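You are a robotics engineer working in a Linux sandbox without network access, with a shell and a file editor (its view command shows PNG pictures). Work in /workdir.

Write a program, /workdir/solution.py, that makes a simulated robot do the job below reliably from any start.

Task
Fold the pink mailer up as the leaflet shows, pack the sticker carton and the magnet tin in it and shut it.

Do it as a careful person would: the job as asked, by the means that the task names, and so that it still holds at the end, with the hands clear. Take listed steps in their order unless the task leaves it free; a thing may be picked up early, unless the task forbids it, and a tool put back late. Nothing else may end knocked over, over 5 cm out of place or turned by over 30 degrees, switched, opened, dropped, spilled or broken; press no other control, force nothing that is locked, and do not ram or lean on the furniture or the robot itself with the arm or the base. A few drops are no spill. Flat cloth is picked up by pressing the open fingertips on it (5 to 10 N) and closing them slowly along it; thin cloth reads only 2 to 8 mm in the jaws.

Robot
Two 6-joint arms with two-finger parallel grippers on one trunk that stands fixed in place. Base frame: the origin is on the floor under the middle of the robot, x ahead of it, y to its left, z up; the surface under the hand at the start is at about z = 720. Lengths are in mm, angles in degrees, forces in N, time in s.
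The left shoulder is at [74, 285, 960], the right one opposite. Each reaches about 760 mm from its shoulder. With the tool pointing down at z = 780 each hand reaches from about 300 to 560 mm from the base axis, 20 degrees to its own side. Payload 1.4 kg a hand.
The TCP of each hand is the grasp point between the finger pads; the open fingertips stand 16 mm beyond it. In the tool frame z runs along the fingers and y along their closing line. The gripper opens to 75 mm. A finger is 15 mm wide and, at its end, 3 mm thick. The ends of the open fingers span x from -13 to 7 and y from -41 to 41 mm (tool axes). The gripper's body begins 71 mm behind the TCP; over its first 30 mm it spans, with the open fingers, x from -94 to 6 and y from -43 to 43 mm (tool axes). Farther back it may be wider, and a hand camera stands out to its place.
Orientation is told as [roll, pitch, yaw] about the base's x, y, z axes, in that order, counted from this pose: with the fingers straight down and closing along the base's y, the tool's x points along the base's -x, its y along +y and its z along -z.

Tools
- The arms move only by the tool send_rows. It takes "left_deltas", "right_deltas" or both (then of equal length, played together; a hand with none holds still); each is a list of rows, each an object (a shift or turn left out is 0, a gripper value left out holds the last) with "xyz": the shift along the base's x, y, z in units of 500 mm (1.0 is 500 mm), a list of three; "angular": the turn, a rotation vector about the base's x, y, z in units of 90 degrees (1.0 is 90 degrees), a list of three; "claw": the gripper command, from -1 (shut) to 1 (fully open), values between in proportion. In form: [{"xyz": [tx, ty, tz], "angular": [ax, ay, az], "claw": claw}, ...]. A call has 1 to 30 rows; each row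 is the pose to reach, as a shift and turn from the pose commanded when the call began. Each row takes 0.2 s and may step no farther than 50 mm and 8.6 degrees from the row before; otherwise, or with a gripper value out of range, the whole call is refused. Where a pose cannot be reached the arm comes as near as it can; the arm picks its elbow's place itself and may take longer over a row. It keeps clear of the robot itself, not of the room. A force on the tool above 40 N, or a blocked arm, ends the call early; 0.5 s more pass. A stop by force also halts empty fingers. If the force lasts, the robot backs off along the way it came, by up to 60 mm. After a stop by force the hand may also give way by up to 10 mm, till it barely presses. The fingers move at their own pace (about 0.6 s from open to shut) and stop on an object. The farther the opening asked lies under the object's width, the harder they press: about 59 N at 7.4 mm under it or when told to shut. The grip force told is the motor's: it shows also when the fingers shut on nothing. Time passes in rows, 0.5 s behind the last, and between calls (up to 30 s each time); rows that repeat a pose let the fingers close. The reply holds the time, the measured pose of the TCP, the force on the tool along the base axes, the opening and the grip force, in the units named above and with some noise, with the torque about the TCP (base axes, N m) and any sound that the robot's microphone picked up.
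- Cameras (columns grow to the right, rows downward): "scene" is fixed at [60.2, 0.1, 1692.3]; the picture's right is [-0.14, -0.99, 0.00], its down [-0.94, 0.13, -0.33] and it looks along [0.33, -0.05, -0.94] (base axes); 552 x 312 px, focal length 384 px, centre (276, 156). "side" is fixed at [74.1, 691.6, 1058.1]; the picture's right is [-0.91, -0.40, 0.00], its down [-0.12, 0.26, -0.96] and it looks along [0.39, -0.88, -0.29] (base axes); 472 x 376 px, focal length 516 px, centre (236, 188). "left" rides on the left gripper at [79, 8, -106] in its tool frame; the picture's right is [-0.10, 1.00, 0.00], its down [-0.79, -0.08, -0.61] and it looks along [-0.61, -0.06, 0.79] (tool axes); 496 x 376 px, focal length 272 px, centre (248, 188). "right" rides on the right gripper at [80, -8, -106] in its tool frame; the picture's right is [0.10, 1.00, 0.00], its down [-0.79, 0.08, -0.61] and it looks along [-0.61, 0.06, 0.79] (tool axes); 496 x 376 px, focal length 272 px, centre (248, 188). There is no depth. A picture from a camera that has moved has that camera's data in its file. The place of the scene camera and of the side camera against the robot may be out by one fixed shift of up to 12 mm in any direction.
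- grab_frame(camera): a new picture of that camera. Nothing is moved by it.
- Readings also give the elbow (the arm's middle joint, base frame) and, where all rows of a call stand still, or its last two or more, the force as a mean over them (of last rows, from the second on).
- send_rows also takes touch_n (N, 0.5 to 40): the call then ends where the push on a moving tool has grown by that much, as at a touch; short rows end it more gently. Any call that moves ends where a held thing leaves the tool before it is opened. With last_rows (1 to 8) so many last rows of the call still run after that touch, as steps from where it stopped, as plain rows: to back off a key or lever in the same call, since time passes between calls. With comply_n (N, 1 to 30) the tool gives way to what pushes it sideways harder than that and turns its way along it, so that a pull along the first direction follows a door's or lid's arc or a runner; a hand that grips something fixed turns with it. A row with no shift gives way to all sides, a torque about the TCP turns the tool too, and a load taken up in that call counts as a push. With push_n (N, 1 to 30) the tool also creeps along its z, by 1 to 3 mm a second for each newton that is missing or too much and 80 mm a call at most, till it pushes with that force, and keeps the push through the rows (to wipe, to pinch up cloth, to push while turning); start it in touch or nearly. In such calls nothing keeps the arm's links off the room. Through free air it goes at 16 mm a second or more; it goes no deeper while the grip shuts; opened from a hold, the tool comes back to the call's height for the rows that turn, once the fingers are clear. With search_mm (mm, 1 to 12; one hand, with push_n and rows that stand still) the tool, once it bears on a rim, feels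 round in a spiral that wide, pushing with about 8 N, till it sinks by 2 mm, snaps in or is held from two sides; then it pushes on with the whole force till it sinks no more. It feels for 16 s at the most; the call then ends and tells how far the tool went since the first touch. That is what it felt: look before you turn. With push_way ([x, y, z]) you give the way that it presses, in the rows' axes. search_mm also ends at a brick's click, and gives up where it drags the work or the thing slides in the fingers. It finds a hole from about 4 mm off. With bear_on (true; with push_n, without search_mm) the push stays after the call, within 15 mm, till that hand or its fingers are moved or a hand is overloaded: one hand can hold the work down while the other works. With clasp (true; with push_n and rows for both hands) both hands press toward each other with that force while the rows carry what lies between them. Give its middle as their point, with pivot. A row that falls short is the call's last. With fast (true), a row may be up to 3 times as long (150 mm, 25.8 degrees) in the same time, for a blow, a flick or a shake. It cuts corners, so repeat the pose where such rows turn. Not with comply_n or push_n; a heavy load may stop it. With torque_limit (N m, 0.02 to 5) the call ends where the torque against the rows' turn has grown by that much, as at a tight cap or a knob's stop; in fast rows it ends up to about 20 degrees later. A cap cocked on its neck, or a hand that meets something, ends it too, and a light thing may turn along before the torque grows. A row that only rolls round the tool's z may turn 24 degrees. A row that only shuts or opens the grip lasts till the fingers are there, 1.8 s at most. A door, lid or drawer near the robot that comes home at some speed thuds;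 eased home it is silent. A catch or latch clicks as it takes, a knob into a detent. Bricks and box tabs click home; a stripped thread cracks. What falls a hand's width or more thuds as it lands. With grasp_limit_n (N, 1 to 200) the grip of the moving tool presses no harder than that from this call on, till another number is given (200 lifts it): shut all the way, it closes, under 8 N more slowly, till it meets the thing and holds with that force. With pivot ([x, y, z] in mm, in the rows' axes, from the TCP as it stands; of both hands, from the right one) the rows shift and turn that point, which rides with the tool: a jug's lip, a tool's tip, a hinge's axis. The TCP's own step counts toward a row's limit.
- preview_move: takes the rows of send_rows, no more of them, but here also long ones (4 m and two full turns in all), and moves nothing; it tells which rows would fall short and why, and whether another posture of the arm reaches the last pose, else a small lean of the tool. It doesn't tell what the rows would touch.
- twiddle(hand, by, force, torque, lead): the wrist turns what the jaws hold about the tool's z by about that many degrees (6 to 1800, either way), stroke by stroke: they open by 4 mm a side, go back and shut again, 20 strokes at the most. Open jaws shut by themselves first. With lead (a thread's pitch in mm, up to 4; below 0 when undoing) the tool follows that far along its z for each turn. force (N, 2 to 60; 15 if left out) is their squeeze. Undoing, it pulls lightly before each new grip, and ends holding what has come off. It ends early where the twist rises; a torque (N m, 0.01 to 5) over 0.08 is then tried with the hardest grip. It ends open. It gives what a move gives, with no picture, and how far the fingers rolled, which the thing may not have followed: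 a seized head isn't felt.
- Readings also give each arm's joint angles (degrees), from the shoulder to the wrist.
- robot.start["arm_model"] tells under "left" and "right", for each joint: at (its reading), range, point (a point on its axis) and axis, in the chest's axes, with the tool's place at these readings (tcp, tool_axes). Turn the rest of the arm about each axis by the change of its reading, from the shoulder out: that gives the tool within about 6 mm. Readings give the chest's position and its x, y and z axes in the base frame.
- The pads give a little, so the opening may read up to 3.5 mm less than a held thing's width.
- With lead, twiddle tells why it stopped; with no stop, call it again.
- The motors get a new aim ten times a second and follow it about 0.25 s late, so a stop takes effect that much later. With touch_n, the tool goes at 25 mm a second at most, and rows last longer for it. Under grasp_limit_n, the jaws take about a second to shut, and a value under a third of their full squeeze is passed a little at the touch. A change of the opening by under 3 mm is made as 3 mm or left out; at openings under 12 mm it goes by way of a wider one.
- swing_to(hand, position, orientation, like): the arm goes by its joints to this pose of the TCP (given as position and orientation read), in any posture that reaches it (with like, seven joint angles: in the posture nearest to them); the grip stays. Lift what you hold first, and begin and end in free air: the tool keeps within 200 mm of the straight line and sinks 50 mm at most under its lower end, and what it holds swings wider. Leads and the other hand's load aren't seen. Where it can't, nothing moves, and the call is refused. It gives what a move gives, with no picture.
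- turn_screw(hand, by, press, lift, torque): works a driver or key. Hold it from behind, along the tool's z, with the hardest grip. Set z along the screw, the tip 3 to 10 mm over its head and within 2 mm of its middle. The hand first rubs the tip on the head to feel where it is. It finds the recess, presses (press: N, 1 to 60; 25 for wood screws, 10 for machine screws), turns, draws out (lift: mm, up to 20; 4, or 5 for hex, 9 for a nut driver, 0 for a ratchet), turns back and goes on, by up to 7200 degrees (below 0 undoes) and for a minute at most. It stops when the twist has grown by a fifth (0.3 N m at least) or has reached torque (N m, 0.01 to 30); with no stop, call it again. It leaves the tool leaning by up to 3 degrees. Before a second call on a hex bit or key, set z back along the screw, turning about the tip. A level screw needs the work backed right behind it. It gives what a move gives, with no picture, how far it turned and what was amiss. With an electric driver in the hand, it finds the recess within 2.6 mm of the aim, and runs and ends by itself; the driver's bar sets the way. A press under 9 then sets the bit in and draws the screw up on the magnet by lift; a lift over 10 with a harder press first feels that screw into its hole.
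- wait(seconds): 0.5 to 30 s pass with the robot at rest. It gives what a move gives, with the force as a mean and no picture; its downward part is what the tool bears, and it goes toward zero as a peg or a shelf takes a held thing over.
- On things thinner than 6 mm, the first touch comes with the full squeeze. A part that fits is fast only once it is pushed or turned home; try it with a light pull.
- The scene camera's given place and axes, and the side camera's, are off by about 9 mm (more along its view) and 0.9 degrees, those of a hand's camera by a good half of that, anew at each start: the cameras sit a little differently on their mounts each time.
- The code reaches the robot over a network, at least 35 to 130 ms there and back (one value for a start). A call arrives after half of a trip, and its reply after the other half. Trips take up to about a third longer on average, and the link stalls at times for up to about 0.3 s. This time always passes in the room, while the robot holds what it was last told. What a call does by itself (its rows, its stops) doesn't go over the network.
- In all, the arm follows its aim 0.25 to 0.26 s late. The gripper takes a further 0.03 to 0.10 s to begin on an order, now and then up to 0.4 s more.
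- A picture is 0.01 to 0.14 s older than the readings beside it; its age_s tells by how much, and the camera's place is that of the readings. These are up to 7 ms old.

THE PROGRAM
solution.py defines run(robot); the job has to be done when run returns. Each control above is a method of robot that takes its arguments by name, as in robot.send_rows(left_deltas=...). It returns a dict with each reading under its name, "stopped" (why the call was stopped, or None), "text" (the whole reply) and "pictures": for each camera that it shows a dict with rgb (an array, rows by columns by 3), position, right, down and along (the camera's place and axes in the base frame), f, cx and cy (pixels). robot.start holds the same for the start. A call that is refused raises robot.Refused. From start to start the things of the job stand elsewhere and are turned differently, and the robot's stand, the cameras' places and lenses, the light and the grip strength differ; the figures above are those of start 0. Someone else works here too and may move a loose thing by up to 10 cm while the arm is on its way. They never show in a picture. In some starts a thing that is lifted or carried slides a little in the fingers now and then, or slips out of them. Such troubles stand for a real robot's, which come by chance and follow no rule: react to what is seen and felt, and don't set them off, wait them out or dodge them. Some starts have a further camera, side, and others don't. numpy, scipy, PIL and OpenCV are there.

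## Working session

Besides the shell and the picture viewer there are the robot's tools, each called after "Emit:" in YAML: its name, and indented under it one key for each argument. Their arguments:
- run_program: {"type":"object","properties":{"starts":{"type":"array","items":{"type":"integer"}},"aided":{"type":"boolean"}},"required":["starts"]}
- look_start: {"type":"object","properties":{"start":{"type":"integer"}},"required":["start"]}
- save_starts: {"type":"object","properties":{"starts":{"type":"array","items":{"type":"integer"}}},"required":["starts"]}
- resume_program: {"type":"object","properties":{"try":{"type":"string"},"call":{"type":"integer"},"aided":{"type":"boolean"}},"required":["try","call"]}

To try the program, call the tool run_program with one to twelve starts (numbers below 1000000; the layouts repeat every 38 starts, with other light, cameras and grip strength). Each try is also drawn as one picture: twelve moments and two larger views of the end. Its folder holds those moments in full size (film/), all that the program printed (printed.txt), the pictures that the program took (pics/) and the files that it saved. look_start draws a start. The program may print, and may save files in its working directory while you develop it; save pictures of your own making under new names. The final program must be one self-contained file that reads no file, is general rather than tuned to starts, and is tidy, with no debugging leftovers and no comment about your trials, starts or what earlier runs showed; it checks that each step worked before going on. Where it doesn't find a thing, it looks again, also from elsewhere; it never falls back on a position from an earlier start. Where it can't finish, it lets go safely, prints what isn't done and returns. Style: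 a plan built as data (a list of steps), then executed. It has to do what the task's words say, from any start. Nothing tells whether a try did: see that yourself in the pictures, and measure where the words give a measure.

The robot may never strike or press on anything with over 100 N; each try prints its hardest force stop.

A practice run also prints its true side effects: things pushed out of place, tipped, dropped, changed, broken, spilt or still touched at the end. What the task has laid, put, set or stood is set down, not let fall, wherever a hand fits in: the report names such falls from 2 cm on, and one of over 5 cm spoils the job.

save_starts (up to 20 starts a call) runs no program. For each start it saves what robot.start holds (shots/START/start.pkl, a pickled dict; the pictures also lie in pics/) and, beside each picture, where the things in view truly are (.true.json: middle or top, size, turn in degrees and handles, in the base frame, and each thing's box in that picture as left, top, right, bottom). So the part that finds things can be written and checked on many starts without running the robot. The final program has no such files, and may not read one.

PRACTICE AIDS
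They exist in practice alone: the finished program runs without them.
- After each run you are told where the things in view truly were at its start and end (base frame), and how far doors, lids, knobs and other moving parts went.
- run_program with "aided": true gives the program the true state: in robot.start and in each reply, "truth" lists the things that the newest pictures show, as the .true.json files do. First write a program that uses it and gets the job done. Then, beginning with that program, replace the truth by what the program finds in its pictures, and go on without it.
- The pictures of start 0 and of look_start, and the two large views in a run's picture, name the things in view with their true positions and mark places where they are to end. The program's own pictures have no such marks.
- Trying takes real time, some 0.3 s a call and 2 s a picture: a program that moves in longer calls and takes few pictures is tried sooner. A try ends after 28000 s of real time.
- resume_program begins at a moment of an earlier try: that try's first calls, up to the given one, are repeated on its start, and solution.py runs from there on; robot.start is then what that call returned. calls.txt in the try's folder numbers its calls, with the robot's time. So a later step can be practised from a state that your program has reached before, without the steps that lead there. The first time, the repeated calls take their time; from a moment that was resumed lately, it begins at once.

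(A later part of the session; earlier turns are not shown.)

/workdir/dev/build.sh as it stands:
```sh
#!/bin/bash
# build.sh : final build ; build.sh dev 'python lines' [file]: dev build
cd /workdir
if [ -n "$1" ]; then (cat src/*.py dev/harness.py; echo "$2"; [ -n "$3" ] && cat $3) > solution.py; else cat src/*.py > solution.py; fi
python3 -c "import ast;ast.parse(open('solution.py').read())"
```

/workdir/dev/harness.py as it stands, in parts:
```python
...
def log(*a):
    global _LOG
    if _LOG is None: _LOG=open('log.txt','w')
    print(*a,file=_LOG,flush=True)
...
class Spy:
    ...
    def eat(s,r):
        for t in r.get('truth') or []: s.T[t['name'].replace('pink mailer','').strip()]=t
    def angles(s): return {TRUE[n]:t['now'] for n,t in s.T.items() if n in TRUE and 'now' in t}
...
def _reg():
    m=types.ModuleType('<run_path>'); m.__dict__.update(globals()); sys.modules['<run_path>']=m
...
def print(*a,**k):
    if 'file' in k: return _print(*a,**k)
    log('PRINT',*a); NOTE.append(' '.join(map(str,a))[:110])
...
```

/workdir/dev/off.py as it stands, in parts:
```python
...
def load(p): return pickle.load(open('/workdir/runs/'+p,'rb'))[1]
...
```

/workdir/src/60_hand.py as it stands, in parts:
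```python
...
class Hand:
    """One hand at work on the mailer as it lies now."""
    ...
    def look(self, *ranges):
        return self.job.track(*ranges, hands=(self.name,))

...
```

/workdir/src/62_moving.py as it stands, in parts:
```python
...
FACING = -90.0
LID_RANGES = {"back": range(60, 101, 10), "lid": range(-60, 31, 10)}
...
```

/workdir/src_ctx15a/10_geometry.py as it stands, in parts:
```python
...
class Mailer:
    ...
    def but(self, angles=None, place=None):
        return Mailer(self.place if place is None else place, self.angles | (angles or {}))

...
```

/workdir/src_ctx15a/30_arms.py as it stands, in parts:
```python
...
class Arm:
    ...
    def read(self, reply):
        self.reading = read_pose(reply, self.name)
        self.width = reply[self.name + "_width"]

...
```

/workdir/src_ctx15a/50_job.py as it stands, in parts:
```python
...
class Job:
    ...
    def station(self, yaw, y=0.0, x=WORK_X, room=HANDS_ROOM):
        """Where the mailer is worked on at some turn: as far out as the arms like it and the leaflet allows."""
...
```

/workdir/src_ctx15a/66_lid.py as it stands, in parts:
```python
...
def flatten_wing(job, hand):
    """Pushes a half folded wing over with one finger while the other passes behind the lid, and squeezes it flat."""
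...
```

```bash
cd /workdir && cmp solution.py final_085.py && echo same && ls runs/085_start331 runs/085_start331/film && cat runs/085_start331/printed.txt && grep -n -i "stop" runs/085_start331/calls.txt | head; cat dev/mont.py
```

```text
same
runs/085_start331:
calls.txt
film
film.png
pics
printed.txt
solution.py

runs/085_start331/film:
00_0s.png
01_67s.png
02_221s.png
03_374s.png
04_589s.png
05_752s.png
06_903s.png
07_997s.png
08_1161s.png
09_1200s.png
10_1291s.png
11_1345s.png
Trying to raise the front wall: the right hand was stopped
The mailer is folded, packed and shut.
import cv2, numpy as np, sys
out, cols, *names = sys.argv[1:]; cols=int(cols)
ims=[]
for n in names:
    im=cv2.imread(n); s=min(800/im.shape[1],600/im.shape[0]); im=cv2.resize(im,None,fx=s,fy=s,interpolation=cv2.INTER_CUBIC); c=np.zeros((600,800,3),np.uint8); c[:im.shape[0],:im.shape[1]]=im[:600,:800]; cv2.putText(c,n[-28:],(5,20),0,0.6,(0,0,255),2); ims.append(c)
while len(ims)%cols: ims.append(np.zeros_like(ims[0]))
cv2.imwrite(out,np.vstack([np.hstack(ims[i:i+cols]) for i in range(0,len(ims),cols)]))
```

View /workdir/runs/085_start331/film.png

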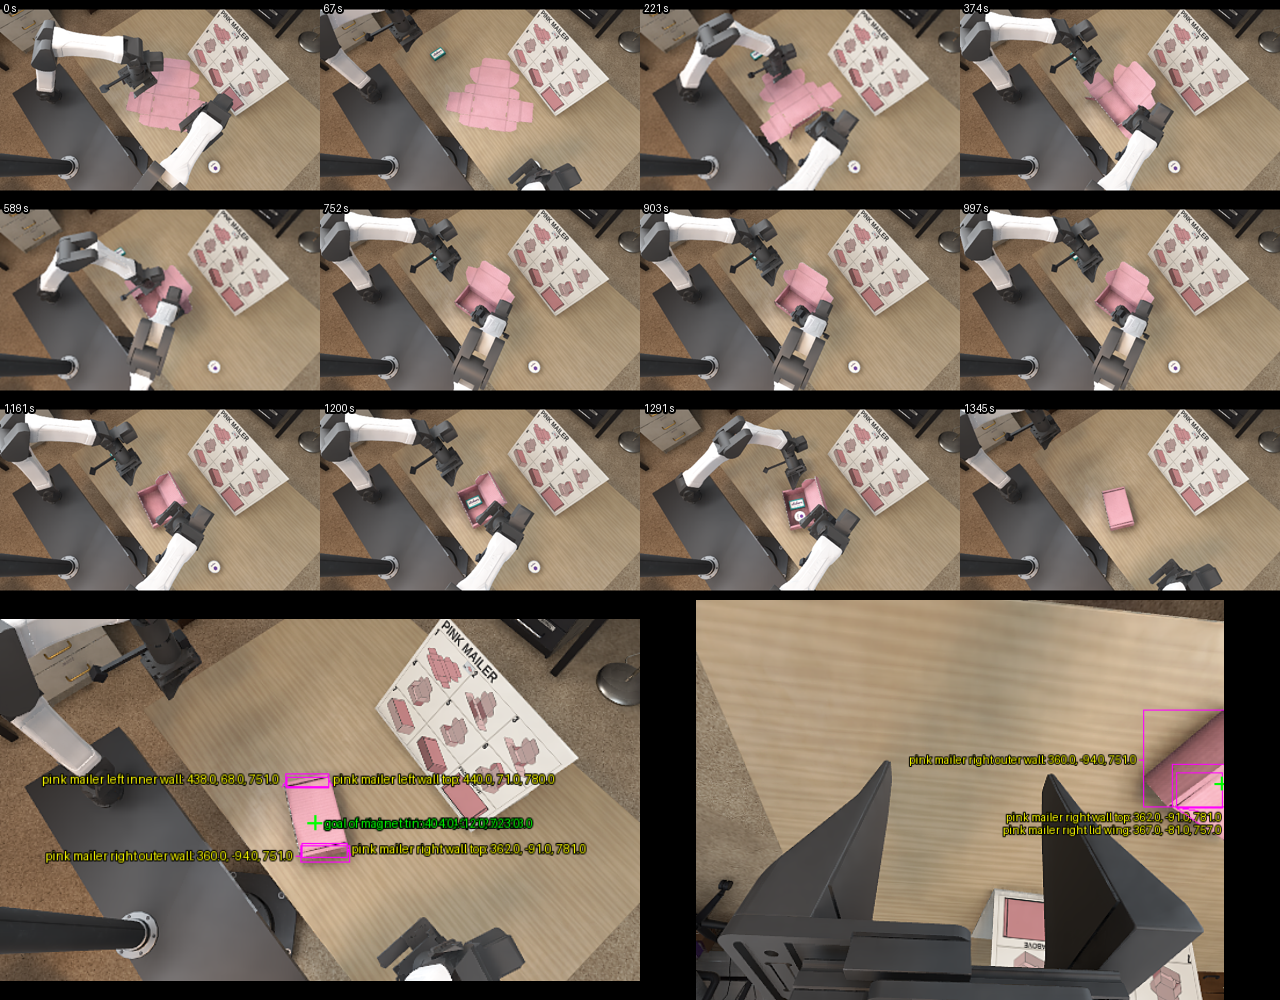

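View /workdir/runs/085_start310/film.png

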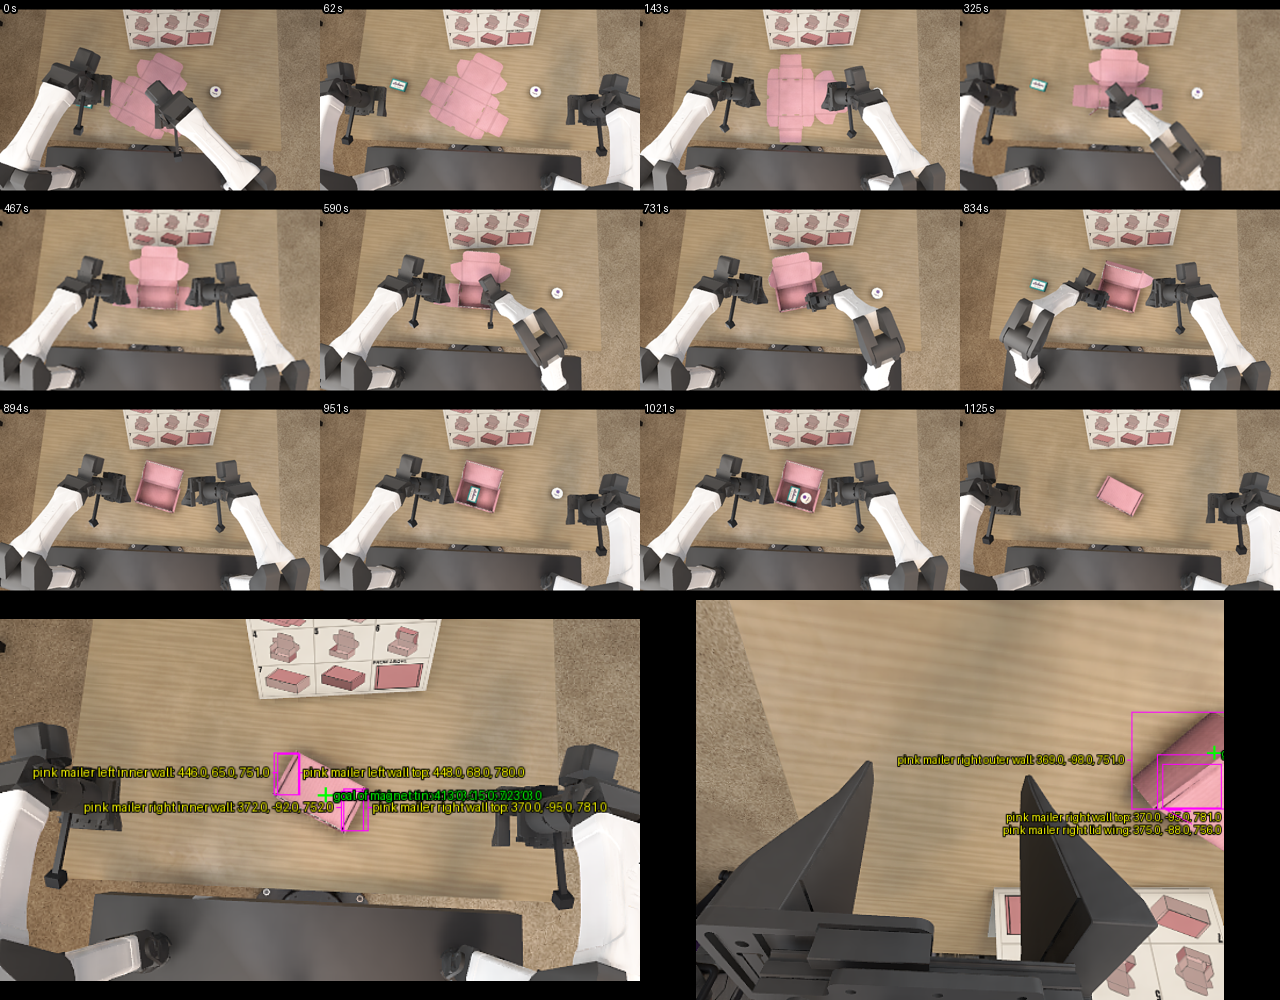

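```bash
cd /workdir && python3 - <<'E'
import cv2, numpy as np, glob
tiles=[]
for d in sorted(glob.glob('runs/085_start*')):
    f=sorted(glob.glob(d+'/film/*.png'))[-1]
    im=cv2.imread(f).astype(np.float32)
    b,g,r=im[...,0],im[...,1],im[...,2]
    p=((r+b-2*g)/(r+g+b+60)>0.07).astype(np.uint8)
    p=cv2.morphologyEx(p,cv2.MORPH_OPEN,np.ones((5,5)))
    n,l,st,c=cv2.connectedComponentsWithStats(p)
    k=1+np.argmax(st[1:,4]); cx,cy=c[k]
    s=int(max(st[k,2],st[k,3])*0.85)
    crop=cv2.getRectSubPix(cv2.imread(f),(2*s,2*s),(cx,cy))
    t=cv2.resize(crop,(330,330),interpolation=cv2.INTER_CUBIC)
    cv2.putText(t,d[-3:],(5,22),0,0.7,(0,0,255),2); tiles.append(t)
    print(d,f,im.shape)
cv2.imwrite('v/ends085.png',np.vstack([np.hstack(tiles[i:i+4]) for i in range(0,12,4)]))
E
head -5 runs/085_start331/calls.txt; wc -l runs/085_start331/calls.txt; grep -n swing_to runs/085_start331/calls.txt | head; ls runs/085_start331/pics | wc -l; cat dev/probe.py
```

```text
runs/085_start304 runs/085_start304/film/11_1027s.png (400, 640, 3)
runs/085_start307 runs/085_start307/film/11_1145s.png (400, 640, 3)
runs/085_start310 runs/085_start310/film/11_1125s.png (400, 640, 3)
runs/085_start313 runs/085_start313/film/11_1034s.png (400, 640, 3)
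runs/085_start316 runs/085_start316/film/11_1074s.png (400, 640, 3)
runs/085_start319 runs/085_start319/film/11_1151s.png (400, 640, 3)
runs/085_start322 runs/085_start322/film/11_1077s.png (400, 640, 3)
runs/085_start325 runs/085_start325/film/11_1065s.png (400, 640, 3)
runs/085_start328 runs/085_start328/film/11_1089s.png (400, 640, 3)
runs/085_start331 runs/085_start331/film/11_1345s.png (400, 640, 3)
runs/085_start334 runs/085_start334/film/11_1093s.png (400, 640, 3)
runs/085_start340 runs/085_start340/film/11_1038s.png (400, 640, 3)
1 2.6 s send_rows
2 4.6 s send_rows
3 4.7 s grab_frame
4 8.1 s send_rows
5 8.2 s grab_frame
898 runs/085_start331/calls.txt
116:116 146.6 s swing_to
117:117 147.4 s swing_to
530:530 790.9 s swing_to
531:531 791.8 s swing_to
580:580 863.6 s swing_to
581:581 864.4 s swing_to
629:629 937.3 s swing_to
630:630 938.1 s swing_to
306
def run(robot):
    r = robot.start
    print(r.get("stopped"), [(k, r[k]) for k in r if k.endswith(("position", "orientation", "width", "grip_force", "ft_force")) and not k.startswith("chest")])
    T = {}
    for camera in ("scene", "left", "right", "side"):
        try:
            for t in robot.grab_frame(camera=camera).get("truth") or []:
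                T[t["name"]] = t
        except robot.Refused:
            pass
    for n, t in T.items():
        if "now" in t: print(n.replace("pink mailer", ""), round(t["now"]), end=";")
        elif "centre" in t: print(n, t["centre"], t.get("yaw"), t.get("tilt"))
```

View /workdir/v/ends085.png

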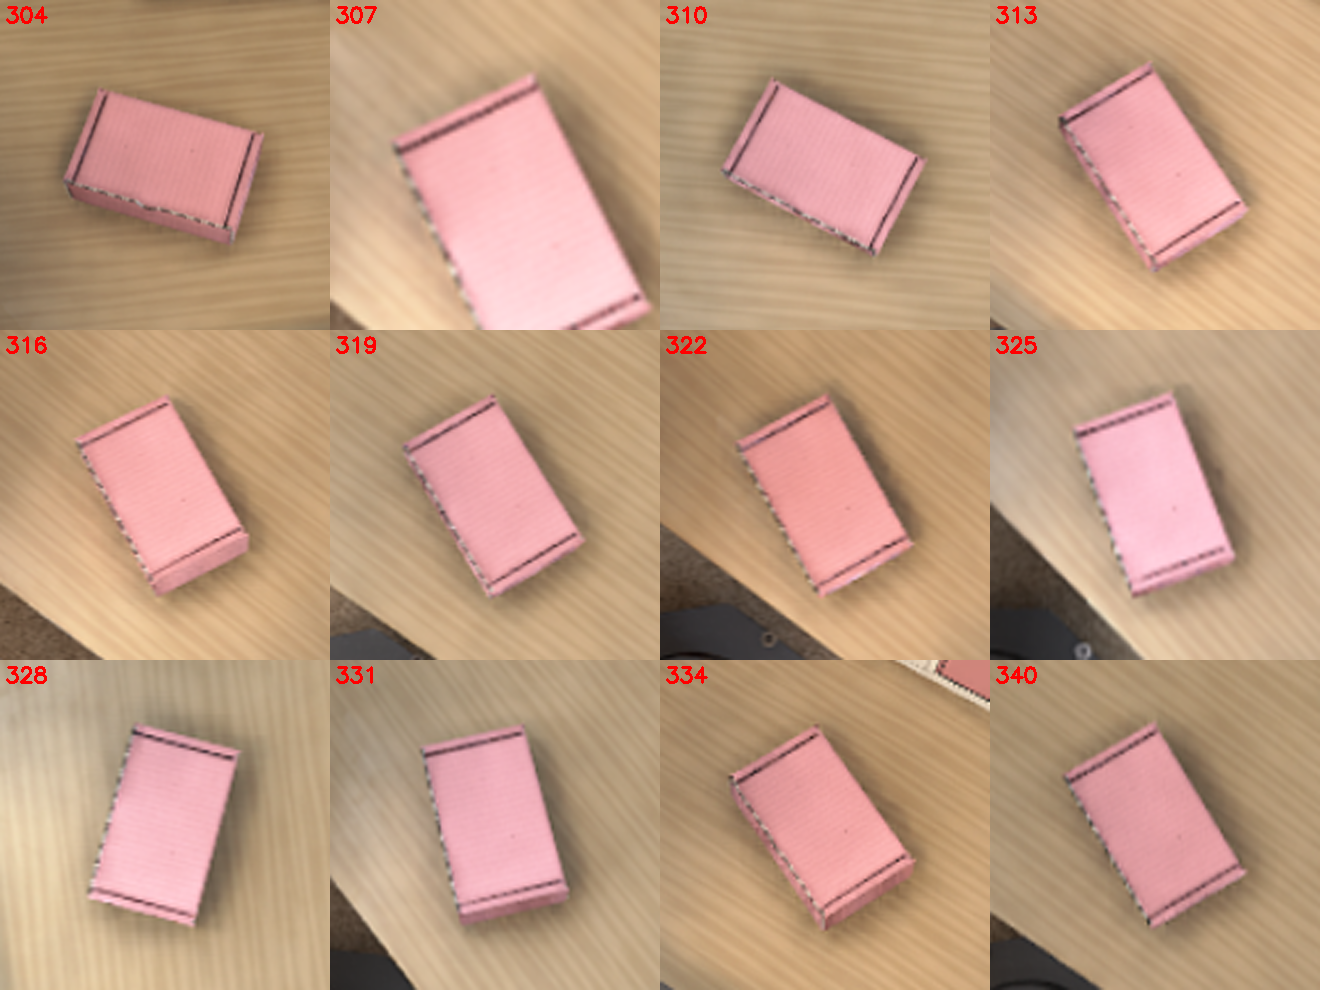

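```bash
cd /workdir && for d in runs/085_start*; do echo -n "$d: "; grep swing_to $d/calls.txt | awk '{printf "%s@%s ", $1,$2}'; echo; done; sed -n 495,640p runs/085_start331/calls.txt | awk '{printf "%s@%s%s ", $1,$2,($4=="send_rows"?"":"["$4"]")}'; echo; ls runs/085_start331/pics | grep png | sed -n 85,125p | tr '\n' ' '; cat dev/harness.py
```

```text
runs/085_start304: 
runs/085_start307: 
runs/085_start310: 651@967.4 652@968.2 
runs/085_start313: 
runs/085_start316: 
runs/085_start319: 
runs/085_start322: 
runs/085_start325: 
runs/085_start328: 
runs/085_start331: 116@146.6 117@147.4 530@790.9 531@791.8 580@863.6 581@864.4 629@937.3 630@938.1 
runs/085_start334: 
runs/085_start340: 
495@737.7 496@740.5 497@742.0 498@742.9 499@744.5 500@746.7 501@747.5 502@750.1 503@752.3 504@752.4[grab_frame] 505@752.6[grab_frame] 506@756.0 507@757.4 508@758.3 509@759.7 510@761.6 511@763.4 512@765.2 513@767.0 514@769.9 515@770.7 516@772.1 517@773.7 518@775.5 519@775.6[grab_frame] 520@775.8[grab_frame] 521@779.5 522@780.9 523@781.9 524@783.2 525@784.4 526@785.4 527@786.6 528@788.3 529@790.1 530@790.9[swing_to] 531@791.8[swing_to] 532@793.6 533@794.4 534@796.0 535@797.6 536@800.9 537@802.3 538@803.7 539@805.3 540@807.5 541@810.6 542@810.7[grab_frame] 543@810.8[grab_frame] 544@810.9[grab_frame] 545@814.8 546@817.8 547@819.2 548@820.0 549@821.4 550@823.6 551@824.4 552@827.2 553@829.5 554@829.6[grab_frame] 555@829.7[grab_frame] 556@832.0 557@833.5 558@834.3 559@835.7 560@837.2 561@838.6 562@840.0 563@841.4 564@844.3 565@845.1 566@846.5 567@848.1 568@850.0 569@850.1[grab_frame] 570@850.2[grab_frame] 571@853.7 572@855.1 573@856.0 574@857.2 575@858.2 576@859.2 577@860.2 578@861.2 579@862.8 580@863.6[swing_to] 581@864.4[swing_to] 582@866.2 583@867.2 584@868.9 585@870.5 586@873.7 587@875.1 588@876.5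 589@878.1 590@880.4 591@883.4 592@883.5[grab_frame] 593@883.6[grab_frame] 594@883.8[grab_frame] 595@887.8 596@890.8 597@892.2 598@893.1 599@894.5 600@896.7 601@897.5 602@900.3 603@902.5 604@902.6[grab_frame] 605@902.8[grab_frame] 606@905.4 607@906.8 608@907.7 609@909.1 610@910.5 611@912.0 612@913.4 613@914.8 614@917.6 615@918.5 616@919.9 617@921.5 618@923.3 619@923.4[grab_frame] 620@923.6[grab_frame] 621@927.2 622@928.9 623@930.2 624@931.2 625@932.3 626@933.5 627@935.0 628@936.5 629@937.3[swing_to] 630@938.1[swing_to] 631@940.0 632@941.2 633@942.8 634@944.4 635@947.6 636@949.0 637@950.5 638@952.1 639@954.3 640@957.5 
548_left.png 562_scene.png 563_left.png 585_scene.png 586_left.png 587_right.png 597_scene.png 598_left.png 612_scene.png 613_left.png 635_scene.png 636_left.png 637_right.png 647_scene.png 648_left.png 662_scene.png 663_left.png 684_scene.png 685_left.png 686_right.png 696_scene.png 697_left.png 711_scene.png 712_left.png 730_scene.png 731_left.png 732_right.png 744_scene.png 745_right.png 766_scene.png 767_left.png 768_right.png 779_scene.png 780_right.png 794_scene.png 795_right.png 813_scene.png 814_left.png 815_right.png 818_scene.png 819_left.png 
# ================================================================ DEV HARNESS
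import pickle, os, time, traceback, glob, sys, types
np.set_printoptions(suppress=True, linewidth=200, precision=1)
FT=False; CHEAT=False; UNTIL=None; SAVE=True
_LOG=None
def wrap(d): return (d+180.0)%360.0-180.0
def log(*a):
    global _LOG
    if _LOG is None: _LOG=open('log.txt','w')
    print(*a,file=_LOG,flush=True)
TRUE={'front wall':'front','back wall':'back','lid':'lid','tuck flap':'tuck'}
for _s in ('left','right'): TRUE.update({f'{_s} {k}':f'{_s} {v}' for k,v in {'front ear':'front ear','back ear':'back ear','outer wall':'outer','wall top':'top','inner wall':'inner','lid wing':'wing'}.items()})
def short(n): return ''.join(w[0] for w in n.split()) if ' ' in n else n
class Spy:
    def __init__(s, robot, n=0):
        s._r=robot; s.start=robot.start; s.n=n; s.Refused=robot.Refused; s.T={}; s.last=robot.start; s.job=None; s.heard=[]; s.eat(robot.start)
    def eat(s,r):
        for t in r.get('truth') or []: s.T[t['name'].replace('pink mailer','').strip()]=t
    def angles(s): return {TRUE[n]:t['now'] for n,t in s.T.items() if n in TRUE and 'now' in t}
    def __getattr__(s,name):
        f=getattr(s._r,name)
        def call(**k):
            try: r=f(**k)
            except s.Refused as e: log('   REFUSED',name,e); raise
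            s.n+=1; s.eat(r)
            if r.get('stopped'): log('   [%d] stopped: %s'%(s.n,r['stopped'][:70]),'before',s.last['left_ft_force'],s.last['right_ft_force'],'after',r['left_ft_force'],r['right_ft_force'])
            if 'time_s' in r: s.last=r
            if 'time_s' in r:
                extra=[l for l in r['text'].split('\n') if l and not l.startswith(('time_s','left_','right_','chest','left joints','right joints','stopped','stops so far'))]
                if extra: log('   [%d]'%s.n,extra)
            return r
        return call
def _reg():
    m=types.ModuleType('<run_path>'); m.__dict__.update(globals()); sys.modules['<run_path>']=m
def _key(r): return (round(r['time_s'],2),tuple(r['left_position']),tuple(r['right_position']))
def checkpoint(job,number,tag=''):
    _reg(); spy=job.rig.robot
    if not SAVE: return
    spy.wait(seconds=0.5); job.rig.robot=None; job.rig.reply={k:v for k,v in spy.last.items() if k not in ('pictures','truth')}
    pickle.dump((_key(spy.last),spy.n,number,spy.T,job),open(f'ck_{spy.n:04d}.pkl','wb')); job.rig.robot=spy
    log(f'== checkpoint {spy.n} step {number} {tag} t={spy.last["time_s"]}')
def restore(robot):
    _reg(); best=(1e9,); me=np.hstack(_key(robot.start))
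    for p in sorted(glob.glob('/workdir/runs/*/ck_*.pkl'),reverse=True):
        if int(p.split('/')[3][:3])<67: break
        rec=pickle.load(open(p,'rb')); d=np.abs(np.hstack(rec[0])-me)*([5]+[1]*6)
        if d.sum()<best[0]: best=(d.sum(),p,rec)
    k,n,number,T,job=best[2]
    if best[0]>0.01: _print('restored',best[1],'off',best[0],k,_key(robot.start))
    if best[0]>15: raise SystemExit('no checkpoint')
    spy=Spy(robot,n); spy.T=T; job.rig.robot=spy; spy.job=job; return job,number
_SEEN={}
def changes(spy):
    now={short(k):v for k,v in spy.angles().items()}; out=[]; m=spy.T.get('')
    if m: now.update(x=m['centre'][0],y=m['centre'][1],yaw=m['yaw'],tilt=m['tilt'])
    for n,c in (('sticker carton','C'),('magnet tin','T')):
        if n in spy.T: now.update({c+a:v for a,v in zip('xyz',spy.T[n]['centre'])})
        if abs(v-_SEEN.get(k,0))>=1.5: out.append('%s=%.0f'%(k,v)); _SEEN[k]=v
    return ' '.join(out)
_send=Rig.send
def _send2(self,rows,options,*a):
    r=_send(self,rows,options,*a); job=self.robot.job
    names=[f.name for f in traceback.extract_stack() if f.name not in ('move','_send2','stroke','run','carry_out','_carry_out','<module>','travel','__enter__','__exit__')][-2:]
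    I=inverse(job.mailer.place) if job.mailer else np.eye(4); f=lambda v:'('+','.join('%.0f'%x for x in v)+')'; g=lambda v:'(%.0f,%.0f,%.1f)'%tuple(v)
    A=self.arms; ch=changes(self.robot); r0=self.robot.last
    if names[-1] not in ('go','settle') or ch:
        log('  %d'%self.robot.n,names[-1],*['%s%s w%s F%s'%(h[0],g(apply(I,A[h].tip)),'%.1f g%.0f'%(A[h].width,r0[h+'_grip_force']) if r0[h+'_grip_force']>2 and A[h].width>1 else '%.0f'%A[h].width,f(I[:3,:3]@A[h].push())+(f(r0[h+'_ft_force']) if FT else '')) for h in rows],'|',ch)
    return r
Rig.send=_send2
def state(job):
    m=job.mailer; spy=job.rig.robot; t=spy.angles(); T=spy.T.get('')
    if m is None: return ''
    s='(%.0f,%.0f,%.0f)'%(*m.place[:2,3],yaw_of(m.place))
    if T: s+=' err(%.0f,%.0f,%.0f)'%(*(m.place[:2,3]-T['centre'][:2]),wrap(yaw_of(m.place)-T['yaw']))
    return s+' '+' '.join(f'{short(n)}={a:.0f}'+(f'[{t[n]:.0f}]' if n in t and abs(t[n]-a)>4 else '') for n,a in m.angles.items() if abs(a)>3 or abs(t.get(n,0))>3)
_track=Job.track; _look=Rig.look; _PICS=[]
def _look2(self,name):
    p=_look(self,name); _PICS.append((name,p)); del _PICS[:-3]; return p
Rig.look=_look2
def _track2(self,*ranges,hands=HANDS,**k):
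    prior=self.mailer; t0=time.process_time(); fit=_track(self,*ranges,hands=hands,**k); spy=self.rig.robot
    log(f'[{spy.n}] LOOK share {fit.share():.2f} n {fit.found} {time.process_time()-t0:.0f}s',state(self))
    if SAVE:
        _reg(); pics=[(n,cv2.imencode('.png',p.rgb.astype(np.uint8))[1],p.camera,p.focal,p.centre,p.level,p.slack,np.packbits(p.free>.5)) for n,p in _PICS[-1-len(hands):]]
        pickle.dump(dict(pics=pics,prior=prior,ranges=ranges,locked=set(self.locked),true=spy.angles(),place=spy.T.get(''),got=self.mailer),open(f'look_{spy.n:04d}.pkl','wb'))
    if CHEAT:
        fixed={f"{side} {part}" for side in self.locked for part in SIDE_PARTS}
        bad={n:a for n,a in spy.angles().items() if abs(a-self.mailer.angles[n])>(7 if ' ' not in n else 14) and n not in fixed}
        if bad: log('   CHEAT',bad); NOTE.append('cheat '+' '.join(f'{short(n)}={self.mailer.angles[n]:.0f}[{a:.0f}]' for n,a in bad.items())); self.assume(bad)
    return fit
Job.track=_track2
_spot=spot_thing
def spot_thing(picture,name,middle,reach,level=TABLE_Z):
    r=_spot(picture,name,middle,reach,level)
    if r[0] is not None: log('   spot',name,'eye z %.0f reach %d match %.2f off %.0f'%(picture.eye[2],reach,r[1],np.linalg.norm(r[0][:2,3]-middle[:2])))
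    return r
NOTE=[]
_print=print
def print(*a,**k):
    if 'file' in k: return _print(*a,**k)
    log('PRINT',*a); NOTE.append(' '.join(map(str,a))[:110])
def _carry_out(job,number,step):
    tries=[0]
    def act(job):
        if tries[0]: checkpoint(job,number,'retry')
        tries[0]+=1; log(f'#### {step.name} try {tries[0]}'); step.act(job)
    checkpoint(job,number,step.name); n0=job.rig.robot.n; NOTE.clear()
    try: ok=carry_out(job,step._replace(act=act))
    except Exception: ok=False; log(traceback.format_exc()); NOTE.append(traceback.format_exc()[-300:])
    line=f'STEP {number} @{n0} {step.name}: {"ok" if ok else "FAILED"} x{tries[0]} {state(job)} {"; ".join(NOTE)}'; log(line)
    if tries[0]>1 or not ok or NOTE: _print(f'{number}@{n0} {step.name}: {"ok" if ok else "FAILED"} x{tries[0]}',"; ".join(NOTE)[:300])
    return ok
def begin(robot):
    if robot.start['time_s']>0.3: return restore(robot)
    spy=Spy(robot); job=spy.job=Job(spy); return job,0
def run(robot):
    job,first=begin(robot); t0=time.time()
    for number,step in list(enumerate(PLAN))[first:UNTIL]:
        if not _carry_out(job,number,step): break
    else: checkpoint(job,number+1,'end')
    if UNTIL is None: let_go(job)
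    _print('end',number,state(job),'real %.0fs'%(time.time()-t0))
```

```bash
cd /workdir && P=runs/085_start331/pics && python3 dev/mont.py v/w331.png 3 $P/548_left.png $P/563_left.png $P/586_left.png $P/613_left.png $P/663_left.png $P/712_left.png && python3 -c "
import cv2; i=cv2.imread('/workdir/v/w331.png'); cv2.imwrite('/workdir/v/w331.png',cv2.resize(i,None,fx=.6,fy=.6,interpolation=cv2.INTER_AREA))"; dev/build.sh dev 'CHEAT=False; UNTIL=10'
```

```text
(no output)
```

View /workdir/v/w331.png

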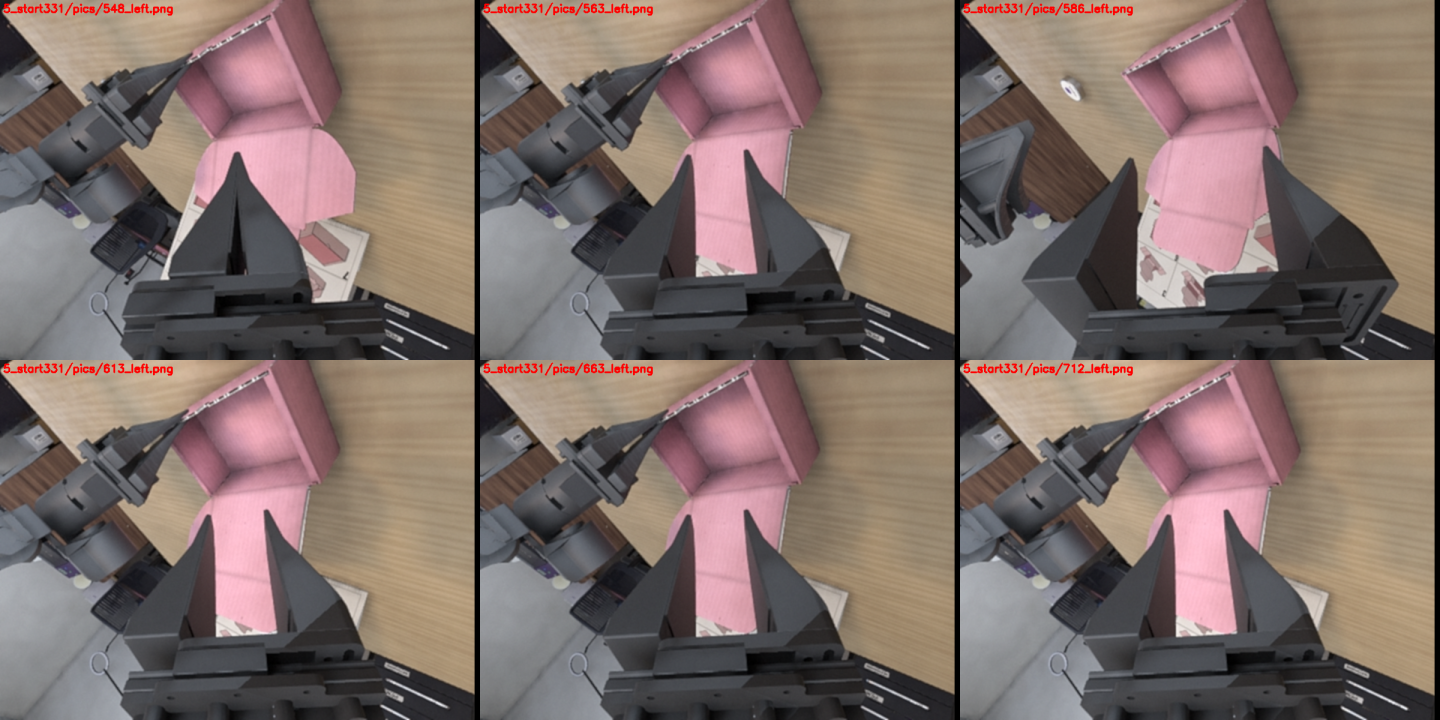

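Emit:
run_program:
  starts: [331]
  aided: true

```text
start 331: the program ran to its end; ended at 782 s after 531 calls; force stops 1, the hardest at 40 N; side effects: none; picture: runs/086_start331/film.png
truly, at the start (base frame, mm): pink mailer middle [460.0, -35.0, 721.0], turned -48.0 degrees; sticker carton middle [495.0, 257.0, 728.0], turned -29.0 degrees; pink mailer inside top [463.0, -32.0, 723.0], turned -48.0 degrees; magnet tin middle [429.0, -382.0, 728.0], turned 173.0 degrees; pink mailer left wall top middle [355.0, 81.0, 721.0], turned to 0.0 degrees (shut 90.0, open 0.0); pink mailer left inner wall middle [334.0, 105.0, 721.0], turned to 0.0 degrees (shut 90.0, open 0.0); pink mailer left outer wall middle [378.0, 56.0, 721.0], turned to -0.0 degrees (shut 90.0, open 0.0); pink mailer left front ear middle [320.0, -7.0, 721.0], turned to -0.0 degrees (shut 90.0, open 0.0); pink mailer right front ear middle [474.0, -177.0, 721.0], turned to -0.0 degrees (shut 90.0, open 0.0); pink mailer left back ear middle [446.0, 107.0, 721.0], turned to 0.0 degrees (shut 90.0, open 0.0); pink mailer front wall middle [397.0, -92.0, 721.0], turned to 0.0 degrees (shut 90.0, open 0.0); pink mailer right outer wall middle [543.0, -126.0, 721.0], turned to -0.0 degrees (shut 90.0, open 0.0); pink mailer right wall top middle [565.0, -150.0, 721.0], turned to 0.0 degrees (shut 90.0, open 0.0); pink mailer left lid wing middle [517.0, 157.0, 721.0], turned to 0.0 degrees (shut 90.0, open 0.0); pink mailer back wall middle [524.0, 23.0, 721.0], turned to -0.0 degrees (shut 90.0, open 0.0); pink mailer right inner wall middle [586.0, -174.0, 721.0], turned to 0.0 degrees (shut 90.0, open 0.0)
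truly, at the end (base frame, mm): pink mailer middle [409.0, 3.0, 721.0], turned -77.0 degrees; sticker carton middle [436.0, 381.0, 728.0], turned -1.0 degrees; pink mailer inside top [413.0, 4.0, 723.0], turned -77.0 degrees; magnet tin middle [429.0, -382.0, 728.0], turned 173.0 degrees; pink mailer left lid wing middle [454.0, 97.0, 840.0], turned to 91.6 degrees (shut 90.0, open 0.0); pink mailer left wall top middle [388.0, 90.0, 781.0], turned to 88.5 degrees (shut 90.0, open 0.0); pink mailer right wall top middle [430.0, -85.0, 781.0], turned to 89.0 degrees (shut 90.0, open 0.0); pink mailer left outer wall middle [387.0, 94.0, 751.0], turned to 89.5 degrees (shut 90.0, open 0.0); pink mailer left inner wall middle [389.0, 87.0, 752.0], turned to 90.8 degrees (shut 90.0, open 0.0); pink mailer left front ear middle [358.0, 83.0, 749.0], turned to 89.5 degrees (shut 90.0, open 0.0); pink mailer left back ear middle [418.0, 98.0, 749.0], turned to 89.5 degrees (shut 90.0, open 0.0); pink mailer right front ear middle [399.0, -92.0, 749.0], turned to 89.5 degrees (shut 90.0, open 0.0); pink mailer lid middle [490.0, 22.0, 828.0], turned to -30.8 degrees (shut 90.0, open 0.0); pink mailer tuck flap middle [525.0, 30.0, 900.0], turned to 10.8 degrees (shut 90.0, open 0.0); pink mailer right lid wing middle [515.0, -79.0, 829.0], turned to 0.0 degrees (shut 90.0, open 0.0); pink mailer right outer wall middle [431.0, -88.0, 751.0], turned to 89.5 degrees (shut 90.0, open 0.0)
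truly, parts that move: pink mailer left wall top turns from 90 (shut) to 0 (open) degrees: 0 at the start, 0 to 98.6 on the way, 88.5 at the end; pink mailer left inner wall turns from 90 (shut) to 0 (open) degrees: 0 at the start, 0 to 105.1 on the way, 90.8 at the end; pink mailer left outer wall turns from 90 (shut) to 0 (open) degrees: -0 at the start, -0 to 90.4 on the way, 89.5 at the end; pink mailer left front ear turns from 90 (shut) to 0 (open) degrees: -0 at the start, -78.9 to 172 on the way, 89.5 at the end; pink mailer right front ear turns from 90 (shut) to 0 (open) degrees: -0 at the start, -78.9 to 166.2 on the way, 89.5 at the end; pink mailer left back ear turns from 90 (shut) to 0 (open) degrees: 0 at the start, -65.4 to 154.2 on the way, 89.5 at the end; pink mailer front wall turns from 90 (shut) to 0 (open) degrees: 0 at the start, 0 to 161.3 on the way, 90.5 at the end; pink mailer right outer wall turns from 90 (shut) to 0 (open) degrees: -0 at the start, -0 to 90.4 on the way, 89.5 at the end
3@54 raise the front wall: ok x2 Trying to raise the front wall: the right hand was stopped
6@273 fold the left ears in: ok x2 
end 9 (413,-1,-76) err(4,-4,1) front=90 back=90 lid=-30 tuck=12 lo=90 lt=90 li=90 lfe=90 lbe=90 lw=91 ro=90 rt=90 ri=90 rfe=90 rbe=90 real 1279s
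```

```bash
cd /workdir && cp final_085.py solution.py && awk '/#### fold the left wing/,/STEP 9/' runs/086_start331/log.txt | cut -c1-190; awk '/#### raise the front wall try 1/,/#### raise the front wall try 2/' runs/086_start331/log.txt | tail -22 | cut -c1-190
```

```text
#### fold the left wing try 1
  486 reach r(41,-57,40.6) w42 F(-1,0,-2) | 
  488 grip r(39,-53,39.2) w2.6 g58 F(-1,0,-1) | front=90
  489 take_front r(64,-31,41.2) w2.6 g58 F(-1,-0,-1) | x=406 y=3 yaw=-76
  492 held_for r(41,-58,35.7) w2.6 g58 F(0,-0,-13) | 
[495] LOOK share 0.77 n 327 1s (410,1,-76) err(3,-2,0) front=90 back=90 lid=-36 tuck=14 lo=90 lt=90 li=90 lfe=90 lbe=90 ro=90 rt=90 ri=90 rfe=90 rbe=90
  497 reach l(-107,92,107.2) w36 F(-0,0,0) | 
  499 grip l(-107,93,108.0) w2.1 g58 F(-1,-0,0) | back=90
  500 bend_wing l(-104,86,112.0) w2.1 g58 F(-1,-1,2) | lw=29
  501 bend_wing l(-95,78,118.1) w2.1 g58 F(0,0,0) | lw=57 lid=-35
  502 bend_wing l(-82,73,121.7) w2.0 g58 F(-0,2,-1) | lw=87
  503 bend_wing l(-68,78,122.0) w2.1 g58 F(-1,2,0) | lw=118 back=88 x=409
  504 bend_wing l(-91,79,119.9) w2.1 g58 F(-0,-1,1) | lw=61
  505 withdraw l(-91,79,119.3) w2.0 g58 F(-0,-0,0) | 
  506 grip l(-91,80,120.5) w30 F(0,0,-0) | lw=59
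  507 withdraw l(-116,52,164.6) w30 F(-1,-1,1) | 
[510] LOOK share 0.74 n 277 1s (411,0,-76) err(2,-3,1) front=90 back=90 lid=-36 tuck=14 lo=90 lt=90 li=90 lfe=90 lbe=90 lw=60 ro=90 rt=90 ri=90 rfe=90 rbe=90
  512 reach l(-114,80,93.7) w52 F(-0,0,-0) | 
  514 flatten_wing l(-89,74,101.7) w52 F(1,-0,-0) | lw=83 lid=-34
  515 flatten_wing l(-74,73,103.9) w52 F(2,0,-0) | lw=101
  516 flatten_wing l(-61,74,103.0) w46 F(2,0,-0) | lw=116
  517 flatten_wing l(-50,76,103.2) w36 F(3,-0,-0) | lw=133
  518 flatten_wing l(-40,78,103.3) w28 F(3,-0,-1) | lw=149 back=90 lid=-30
  519 grip l(-40,79,102.3) w9.8 g5 F(2,-1,-0) | lw=172 lid=-27
  520 flatten_wing l(-49,62,106.7) w75 F(-1,0,0) | lw=92 lid=-31
  521 flatten_wing l(-120,59,106.1) w75 F(-1,0,1) | 
  523 withdraw r(39,-57,38.5) w2.6 g58 F(0,-0,-1) | 
  524 grip r(41,-58,38.0) w30 F(-0,0,-1) | 
  525 withdraw r(84,-60,74.8) w30 F(1,-0,2) | 
[530] LOOK share 0.74 n 636 1s (413,-1,-76) err(4,-4,1) front=90 back=90 lid=-30 tuck=12 lo=90 lt=90 li=90 lfe=90 lbe=90 lw=91 ro=90 rt=90 ri=90 rfe=90 rbe=90
STEP 9 @483 fold the left wing: ok x1 (413,-1,-76) err(4,-4,1) front=90 back=90 lid=-30 tuck=12 lo=90 lt=90 li=90 lfe=90 lbe=90 lw=91 ro=90 rt=90 ri=90 rfe=90 rbe=90 
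  100 drag l(-42,201,-1.7) w0 F(-3,-2,-5) r(11,-96,0.7) w0 F(1,0,-6) | 
  101 drag l(-50,198,-1.9) w0 F(-2,-2,-5) r(12,-97,0.7) w0 F(2,-0,-6) | x=412 yaw=-5
  102 drag l(-51,199,-2.2) w0 F(-2,-2,-4) r(12,-98,0.4) w0 F(2,-1,-6) | 
  103 drag l(-51,199,41.0) w0 F(-0,-0,1) r(11,-97,42.6) w0 F(0,-0,1) | 
[108] LOOK share 0.90 n 862 0s (413,-31,-4) err(1,-2,1) 
  110 reach r(-24,-82,11.1) w75 F(0,0,-2) | 
  112 set_down r(-25,-85,-3.4) w75 F(-0,0,-26) | 
  113 rock r(-25,-85,-3.3) w67.3 g12 F(-0,0,-26) | y=-32
  114 rock r(-26,-82,1.9) w67.0 g10 F(0,-0,-26) | front=9
  115 rock r(-25,-80,6.8) w66.2 g15 F(0,0,-26) | front=18
  116 rock r(-25,-77,11.7) w65.4 g10 F(1,-0,-26) | front=28
   [117] stopped: stopped in row 4 (right hand): the force on the tool passed its limit  before [0.4, 0.6, -0.2] [-2.8, -5.9, 26.6] after [-0.6, -0.4, -0.6] [2.9, 4.0, -0.3]
  119 rock r(-29,-87,24.6) w58 F(0,0,1) | front=12 y=-30
PRINT Trying to raise the front wall: the right hand was stopped
  120 let_go l(-72,114,184.4) w0 F(0,-0,-0) | 
  121 let_go l(-72,114,184.4) w16 F(0,-0,-0) | 
  122 let_go r(-30,-88,23.4) w58 F(0,0,0) | 
  123 let_go r(-30,-89,25.9) w74 F(0,0,-0) | 
  124 let_go l(-83,154,237.6) w16 F(-0,1,2) | 
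[131] LOOK share 0.90 n 808 2s (413,-31,-4) err(1,-2,1) front=12
== checkpoint 132 step 3 retry t=166.3
#### raise the front wall try 2
```

```bash
cd /workdir && ls runs/086_start331/ck_* | tail -3 && cat > dev/wing331.py <<'E'
def run(robot):
    _reg(); k,n,number,T,job=pickle.load(open('/workdir/runs/086_start331/ck_0483.pkl','rb'))
    spy=Spy(robot,518); spy.T=T; spy.eat(robot.start); job.rig.robot=spy; spy.job=job; job.rig.reply=robot.start
    for arm in job.arms.values():
        arm.read(robot.start); arm.command=arm.reading; arm.opening=arm.width
    job.mailer=job.mailer.but({'left wing':58.0,'front':88.0},job.station(FACING+14))
    hand=Hand(job,'left')
    hand.look(LID_RANGES,{'left wing':range(0,101,10)})
    log(spy.angles())
    flatten_wing(job,hand)
    hand.look(LID_RANGES,{'left wing':range(0,101,10)})
E
dev/build.sh dev 'CHEAT=False; UNTIL=10' dev/wing331.py
```

```text
runs/086_start331/ck_0412.pkl
runs/086_start331/ck_0483.pkl
runs/086_start331/ck_0531.pkl
```

Emit:
resume_program:
  try: "085_start331"
  call: 518
  aided: true

```text
start 331: the program ran to its end; ended at 796 s after 17 calls; force stops 1, the hardest at 40 N; side effects: order box front is still touched; picture: runs/087_start331/film.png
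truly, at the start (base frame, mm): pink mailer middle [460.0, -35.0, 721.0], turned -48.0 degrees; sticker carton middle [495.0, 257.0, 728.0], turned -29.0 degrees; pink mailer inside top [463.0, -32.0, 723.0], turned -48.0 degrees; magnet tin middle [429.0, -382.0, 728.0], turned 173.0 degrees; pink mailer left wall top middle [355.0, 81.0, 721.0], turned to 0.0 degrees (shut 90.0, open 0.0); pink mailer left inner wall middle [334.0, 105.0, 721.0], turned to 0.0 degrees (shut 90.0, open 0.0); pink mailer left outer wall middle [378.0, 56.0, 721.0], turned to -0.0 degrees (shut 90.0, open 0.0); pink mailer left front ear middle [320.0, -7.0, 721.0], turned to -0.0 degrees (shut 90.0, open 0.0); pink mailer right front ear middle [474.0, -177.0, 721.0], turned to -0.0 degrees (shut 90.0, open 0.0); pink mailer left back ear middle [446.0, 107.0, 721.0], turned to 0.0 degrees (shut 90.0, open 0.0); pink mailer front wall middle [397.0, -92.0, 721.0], turned to 0.0 degrees (shut 90.0, open 0.0); pink mailer right outer wall middle [543.0, -126.0, 721.0], turned to -0.0 degrees (shut 90.0, open 0.0); pink mailer right wall top middle [565.0, -150.0, 721.0], turned to 0.0 degrees (shut 90.0, open 0.0); pink mailer left lid wing middle [517.0, 157.0, 721.0], turned to 0.0 degrees (shut 90.0, open 0.0); pink mailer back wall middle [524.0, 23.0, 721.0], turned to -0.0 degrees (shut 90.0, open 0.0); pink mailer right inner wall middle [586.0, -174.0, 721.0], turned to 0.0 degrees (shut 90.0, open 0.0)
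truly, at the end (base frame, mm): pink mailer middle [410.0, 3.0, 722.0], turned -77.0 degrees; sticker carton middle [433.0, 381.0, 728.0], turned -1.0 degrees; pink mailer inside top [414.0, 4.0, 723.0], turned -77.0 degrees; magnet tin middle [429.0, -382.0, 728.0], turned 173.0 degrees; pink mailer right front ear middle [401.0, -92.0, 750.0], turned to 89.5 degrees (shut 90.0, open 0.0); pink mailer front wall middle [356.0, -10.0, 751.0], turned to 90.3 degrees (shut 90.0, open 0.0); pink mailer right wall top middle [431.0, -85.0, 781.0], turned to 88.5 degrees (shut 90.0, open 0.0); pink mailer right inner wall middle [430.0, -81.0, 752.0], turned to 90.8 degrees (shut 90.0, open 0.0); pink mailer right outer wall middle [432.0, -88.0, 751.0], turned to 89.5 degrees (shut 90.0, open 0.0); pink mailer right back ear middle [462.0, -77.0, 749.0], turned to 89.5 degrees (shut 90.0, open 0.0); pink mailer left lid wing middle [457.0, 98.0, 839.0], turned to 90.9 degrees (shut 90.0, open 0.0); pink mailer back wall middle [465.0, 16.0, 751.0], turned to 90.4 degrees (shut 90.0, open 0.0); pink mailer left wall top middle [389.0, 91.0, 781.0], turned to 88.1 degrees (shut 90.0, open 0.0); pink mailer left front ear middle [359.0, 83.0, 750.0], turned to 89.5 degrees (shut 90.0, open 0.0); pink mailer left inner wall middle [390.0, 87.0, 752.0], turned to 91.2 degrees (shut 90.0, open 0.0); pink mailer left outer wall middle [389.0, 94.0, 751.0], turned to 89.5 degrees (shut 90.0, open 0.0)
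truly, parts that move: pink mailer left wall top turns from 90 (shut) to 0 (open) degrees: 0 at the start, 0 to 99.2 on the way, 88.1 at the end; pink mailer left inner wall turns from 90 (shut) to 0 (open) degrees: 0 at the start, 0 to 110.1 on the way, 91.2 at the end; pink mailer left outer wall turns from 90 (shut) to 0 (open) degrees: -0 at the start, -0 to 90.4 on the way, 89.5 at the end; pink mailer left front ear turns from 90 (shut) to 0 (open) degrees: -0 at the start, -78.4 to 172 on the way, 89.5 at the end; pink mailer right front ear turns from 90 (shut) to 0 (open) degrees: -0 at the start, -78.4 to 166.5 on the way, 89.5 at the end; pink mailer left back ear turns from 90 (shut) to 0 (open) degrees: 0 at the start, -74.7 to 152.6 on the way, 89.5 at the end; pink mailer front wall turns from 90 (shut) to 0 (open) degrees: 0 at the start, 0 to 161.2 on the way, 90.3 at the end; pink mailer right outer wall turns from 90 (shut) to 0 (open) degrees: -0 at the start, -0 to 90.4 on the way, 89.5 at the end
```

```bash
cd /workdir && cp final_085.py solution.py && d=$(ls -d runs/087* | head -1) && echo $d && cut -c1-420 $d/log.txt
```

```text
runs/087_start331
  519 go l(-122,-14,186.3) w30 F(-0,-0,0) | lt=88 li=91 lo=90 lfe=90 rfe=90 lbe=90 front=90 ro=90 rt=88 lw=59 back=90 ri=91 rbe=90 lid=-34 tuck=11 x=410 y=3 yaw=-76 Cx=433 Cy=381 Cz=728 Tx=429 Ty=-382 Tz=728
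[521] LOOK share 0.74 n 276 2s (412,1,-76) err(2,-2,0) front=90 back=90 lid=-36 tuck=13 lo=90 lt=90 li=90 lfe=90 lbe=90 lw=61 ro=90 rt=90 ri=90 rfe=90 rbe=90
{'left top': 88.1, 'left inner': 91.2, 'left outer': 89.5, 'left front ear': 89.5, 'right front ear': 89.5, 'left back ear': 89.5, 'front': 90.4, 'right outer': 89.5, 'right top': 88.5, 'left wing': 59.2, 'back': 89.5, 'right inner': 90.8, 'right back ear': 89.5, 'lid': -33.7, 'right wing': 0.0, 'tuck': 10.7}
  523 reach l(-116,79,94.1) w52 F(1,0,1) | 
  525 flatten_wing l(-90,72,99.4) w52 F(2,0,1) | lw=81
  526 flatten_wing l(-75,73,102.9) w52 F(3,0,1) | lw=99
  527 flatten_wing l(-62,74,103.7) w46 F(3,0,1) | lw=115
  528 flatten_wing l(-51,76,103.3) w36 F(4,-0,1) | lw=132
  529 flatten_wing l(-42,78,102.0) w27 F(4,-0,1) | lw=148 lid=-31
  530 grip l(-42,80,101.3) w10 F(4,-1,1) | lw=171 lid=-28
  531 flatten_wing l(-51,61,106.4) w75 F(1,0,1) | lw=91 lid=-32
  532 flatten_wing l(-120,60,105.0) w75 F(-0,0,1) | 
[535] LOOK share 0.76 n 331 1s (414,0,-76) err(4,-3,1) front=90 back=90 lid=-33 tuck=15 lo=90 lt=90 li=90 lfe=90 lbe=90 lw=91 ro=90 rt=90 ri=90 rfe=90 rbe=90
```

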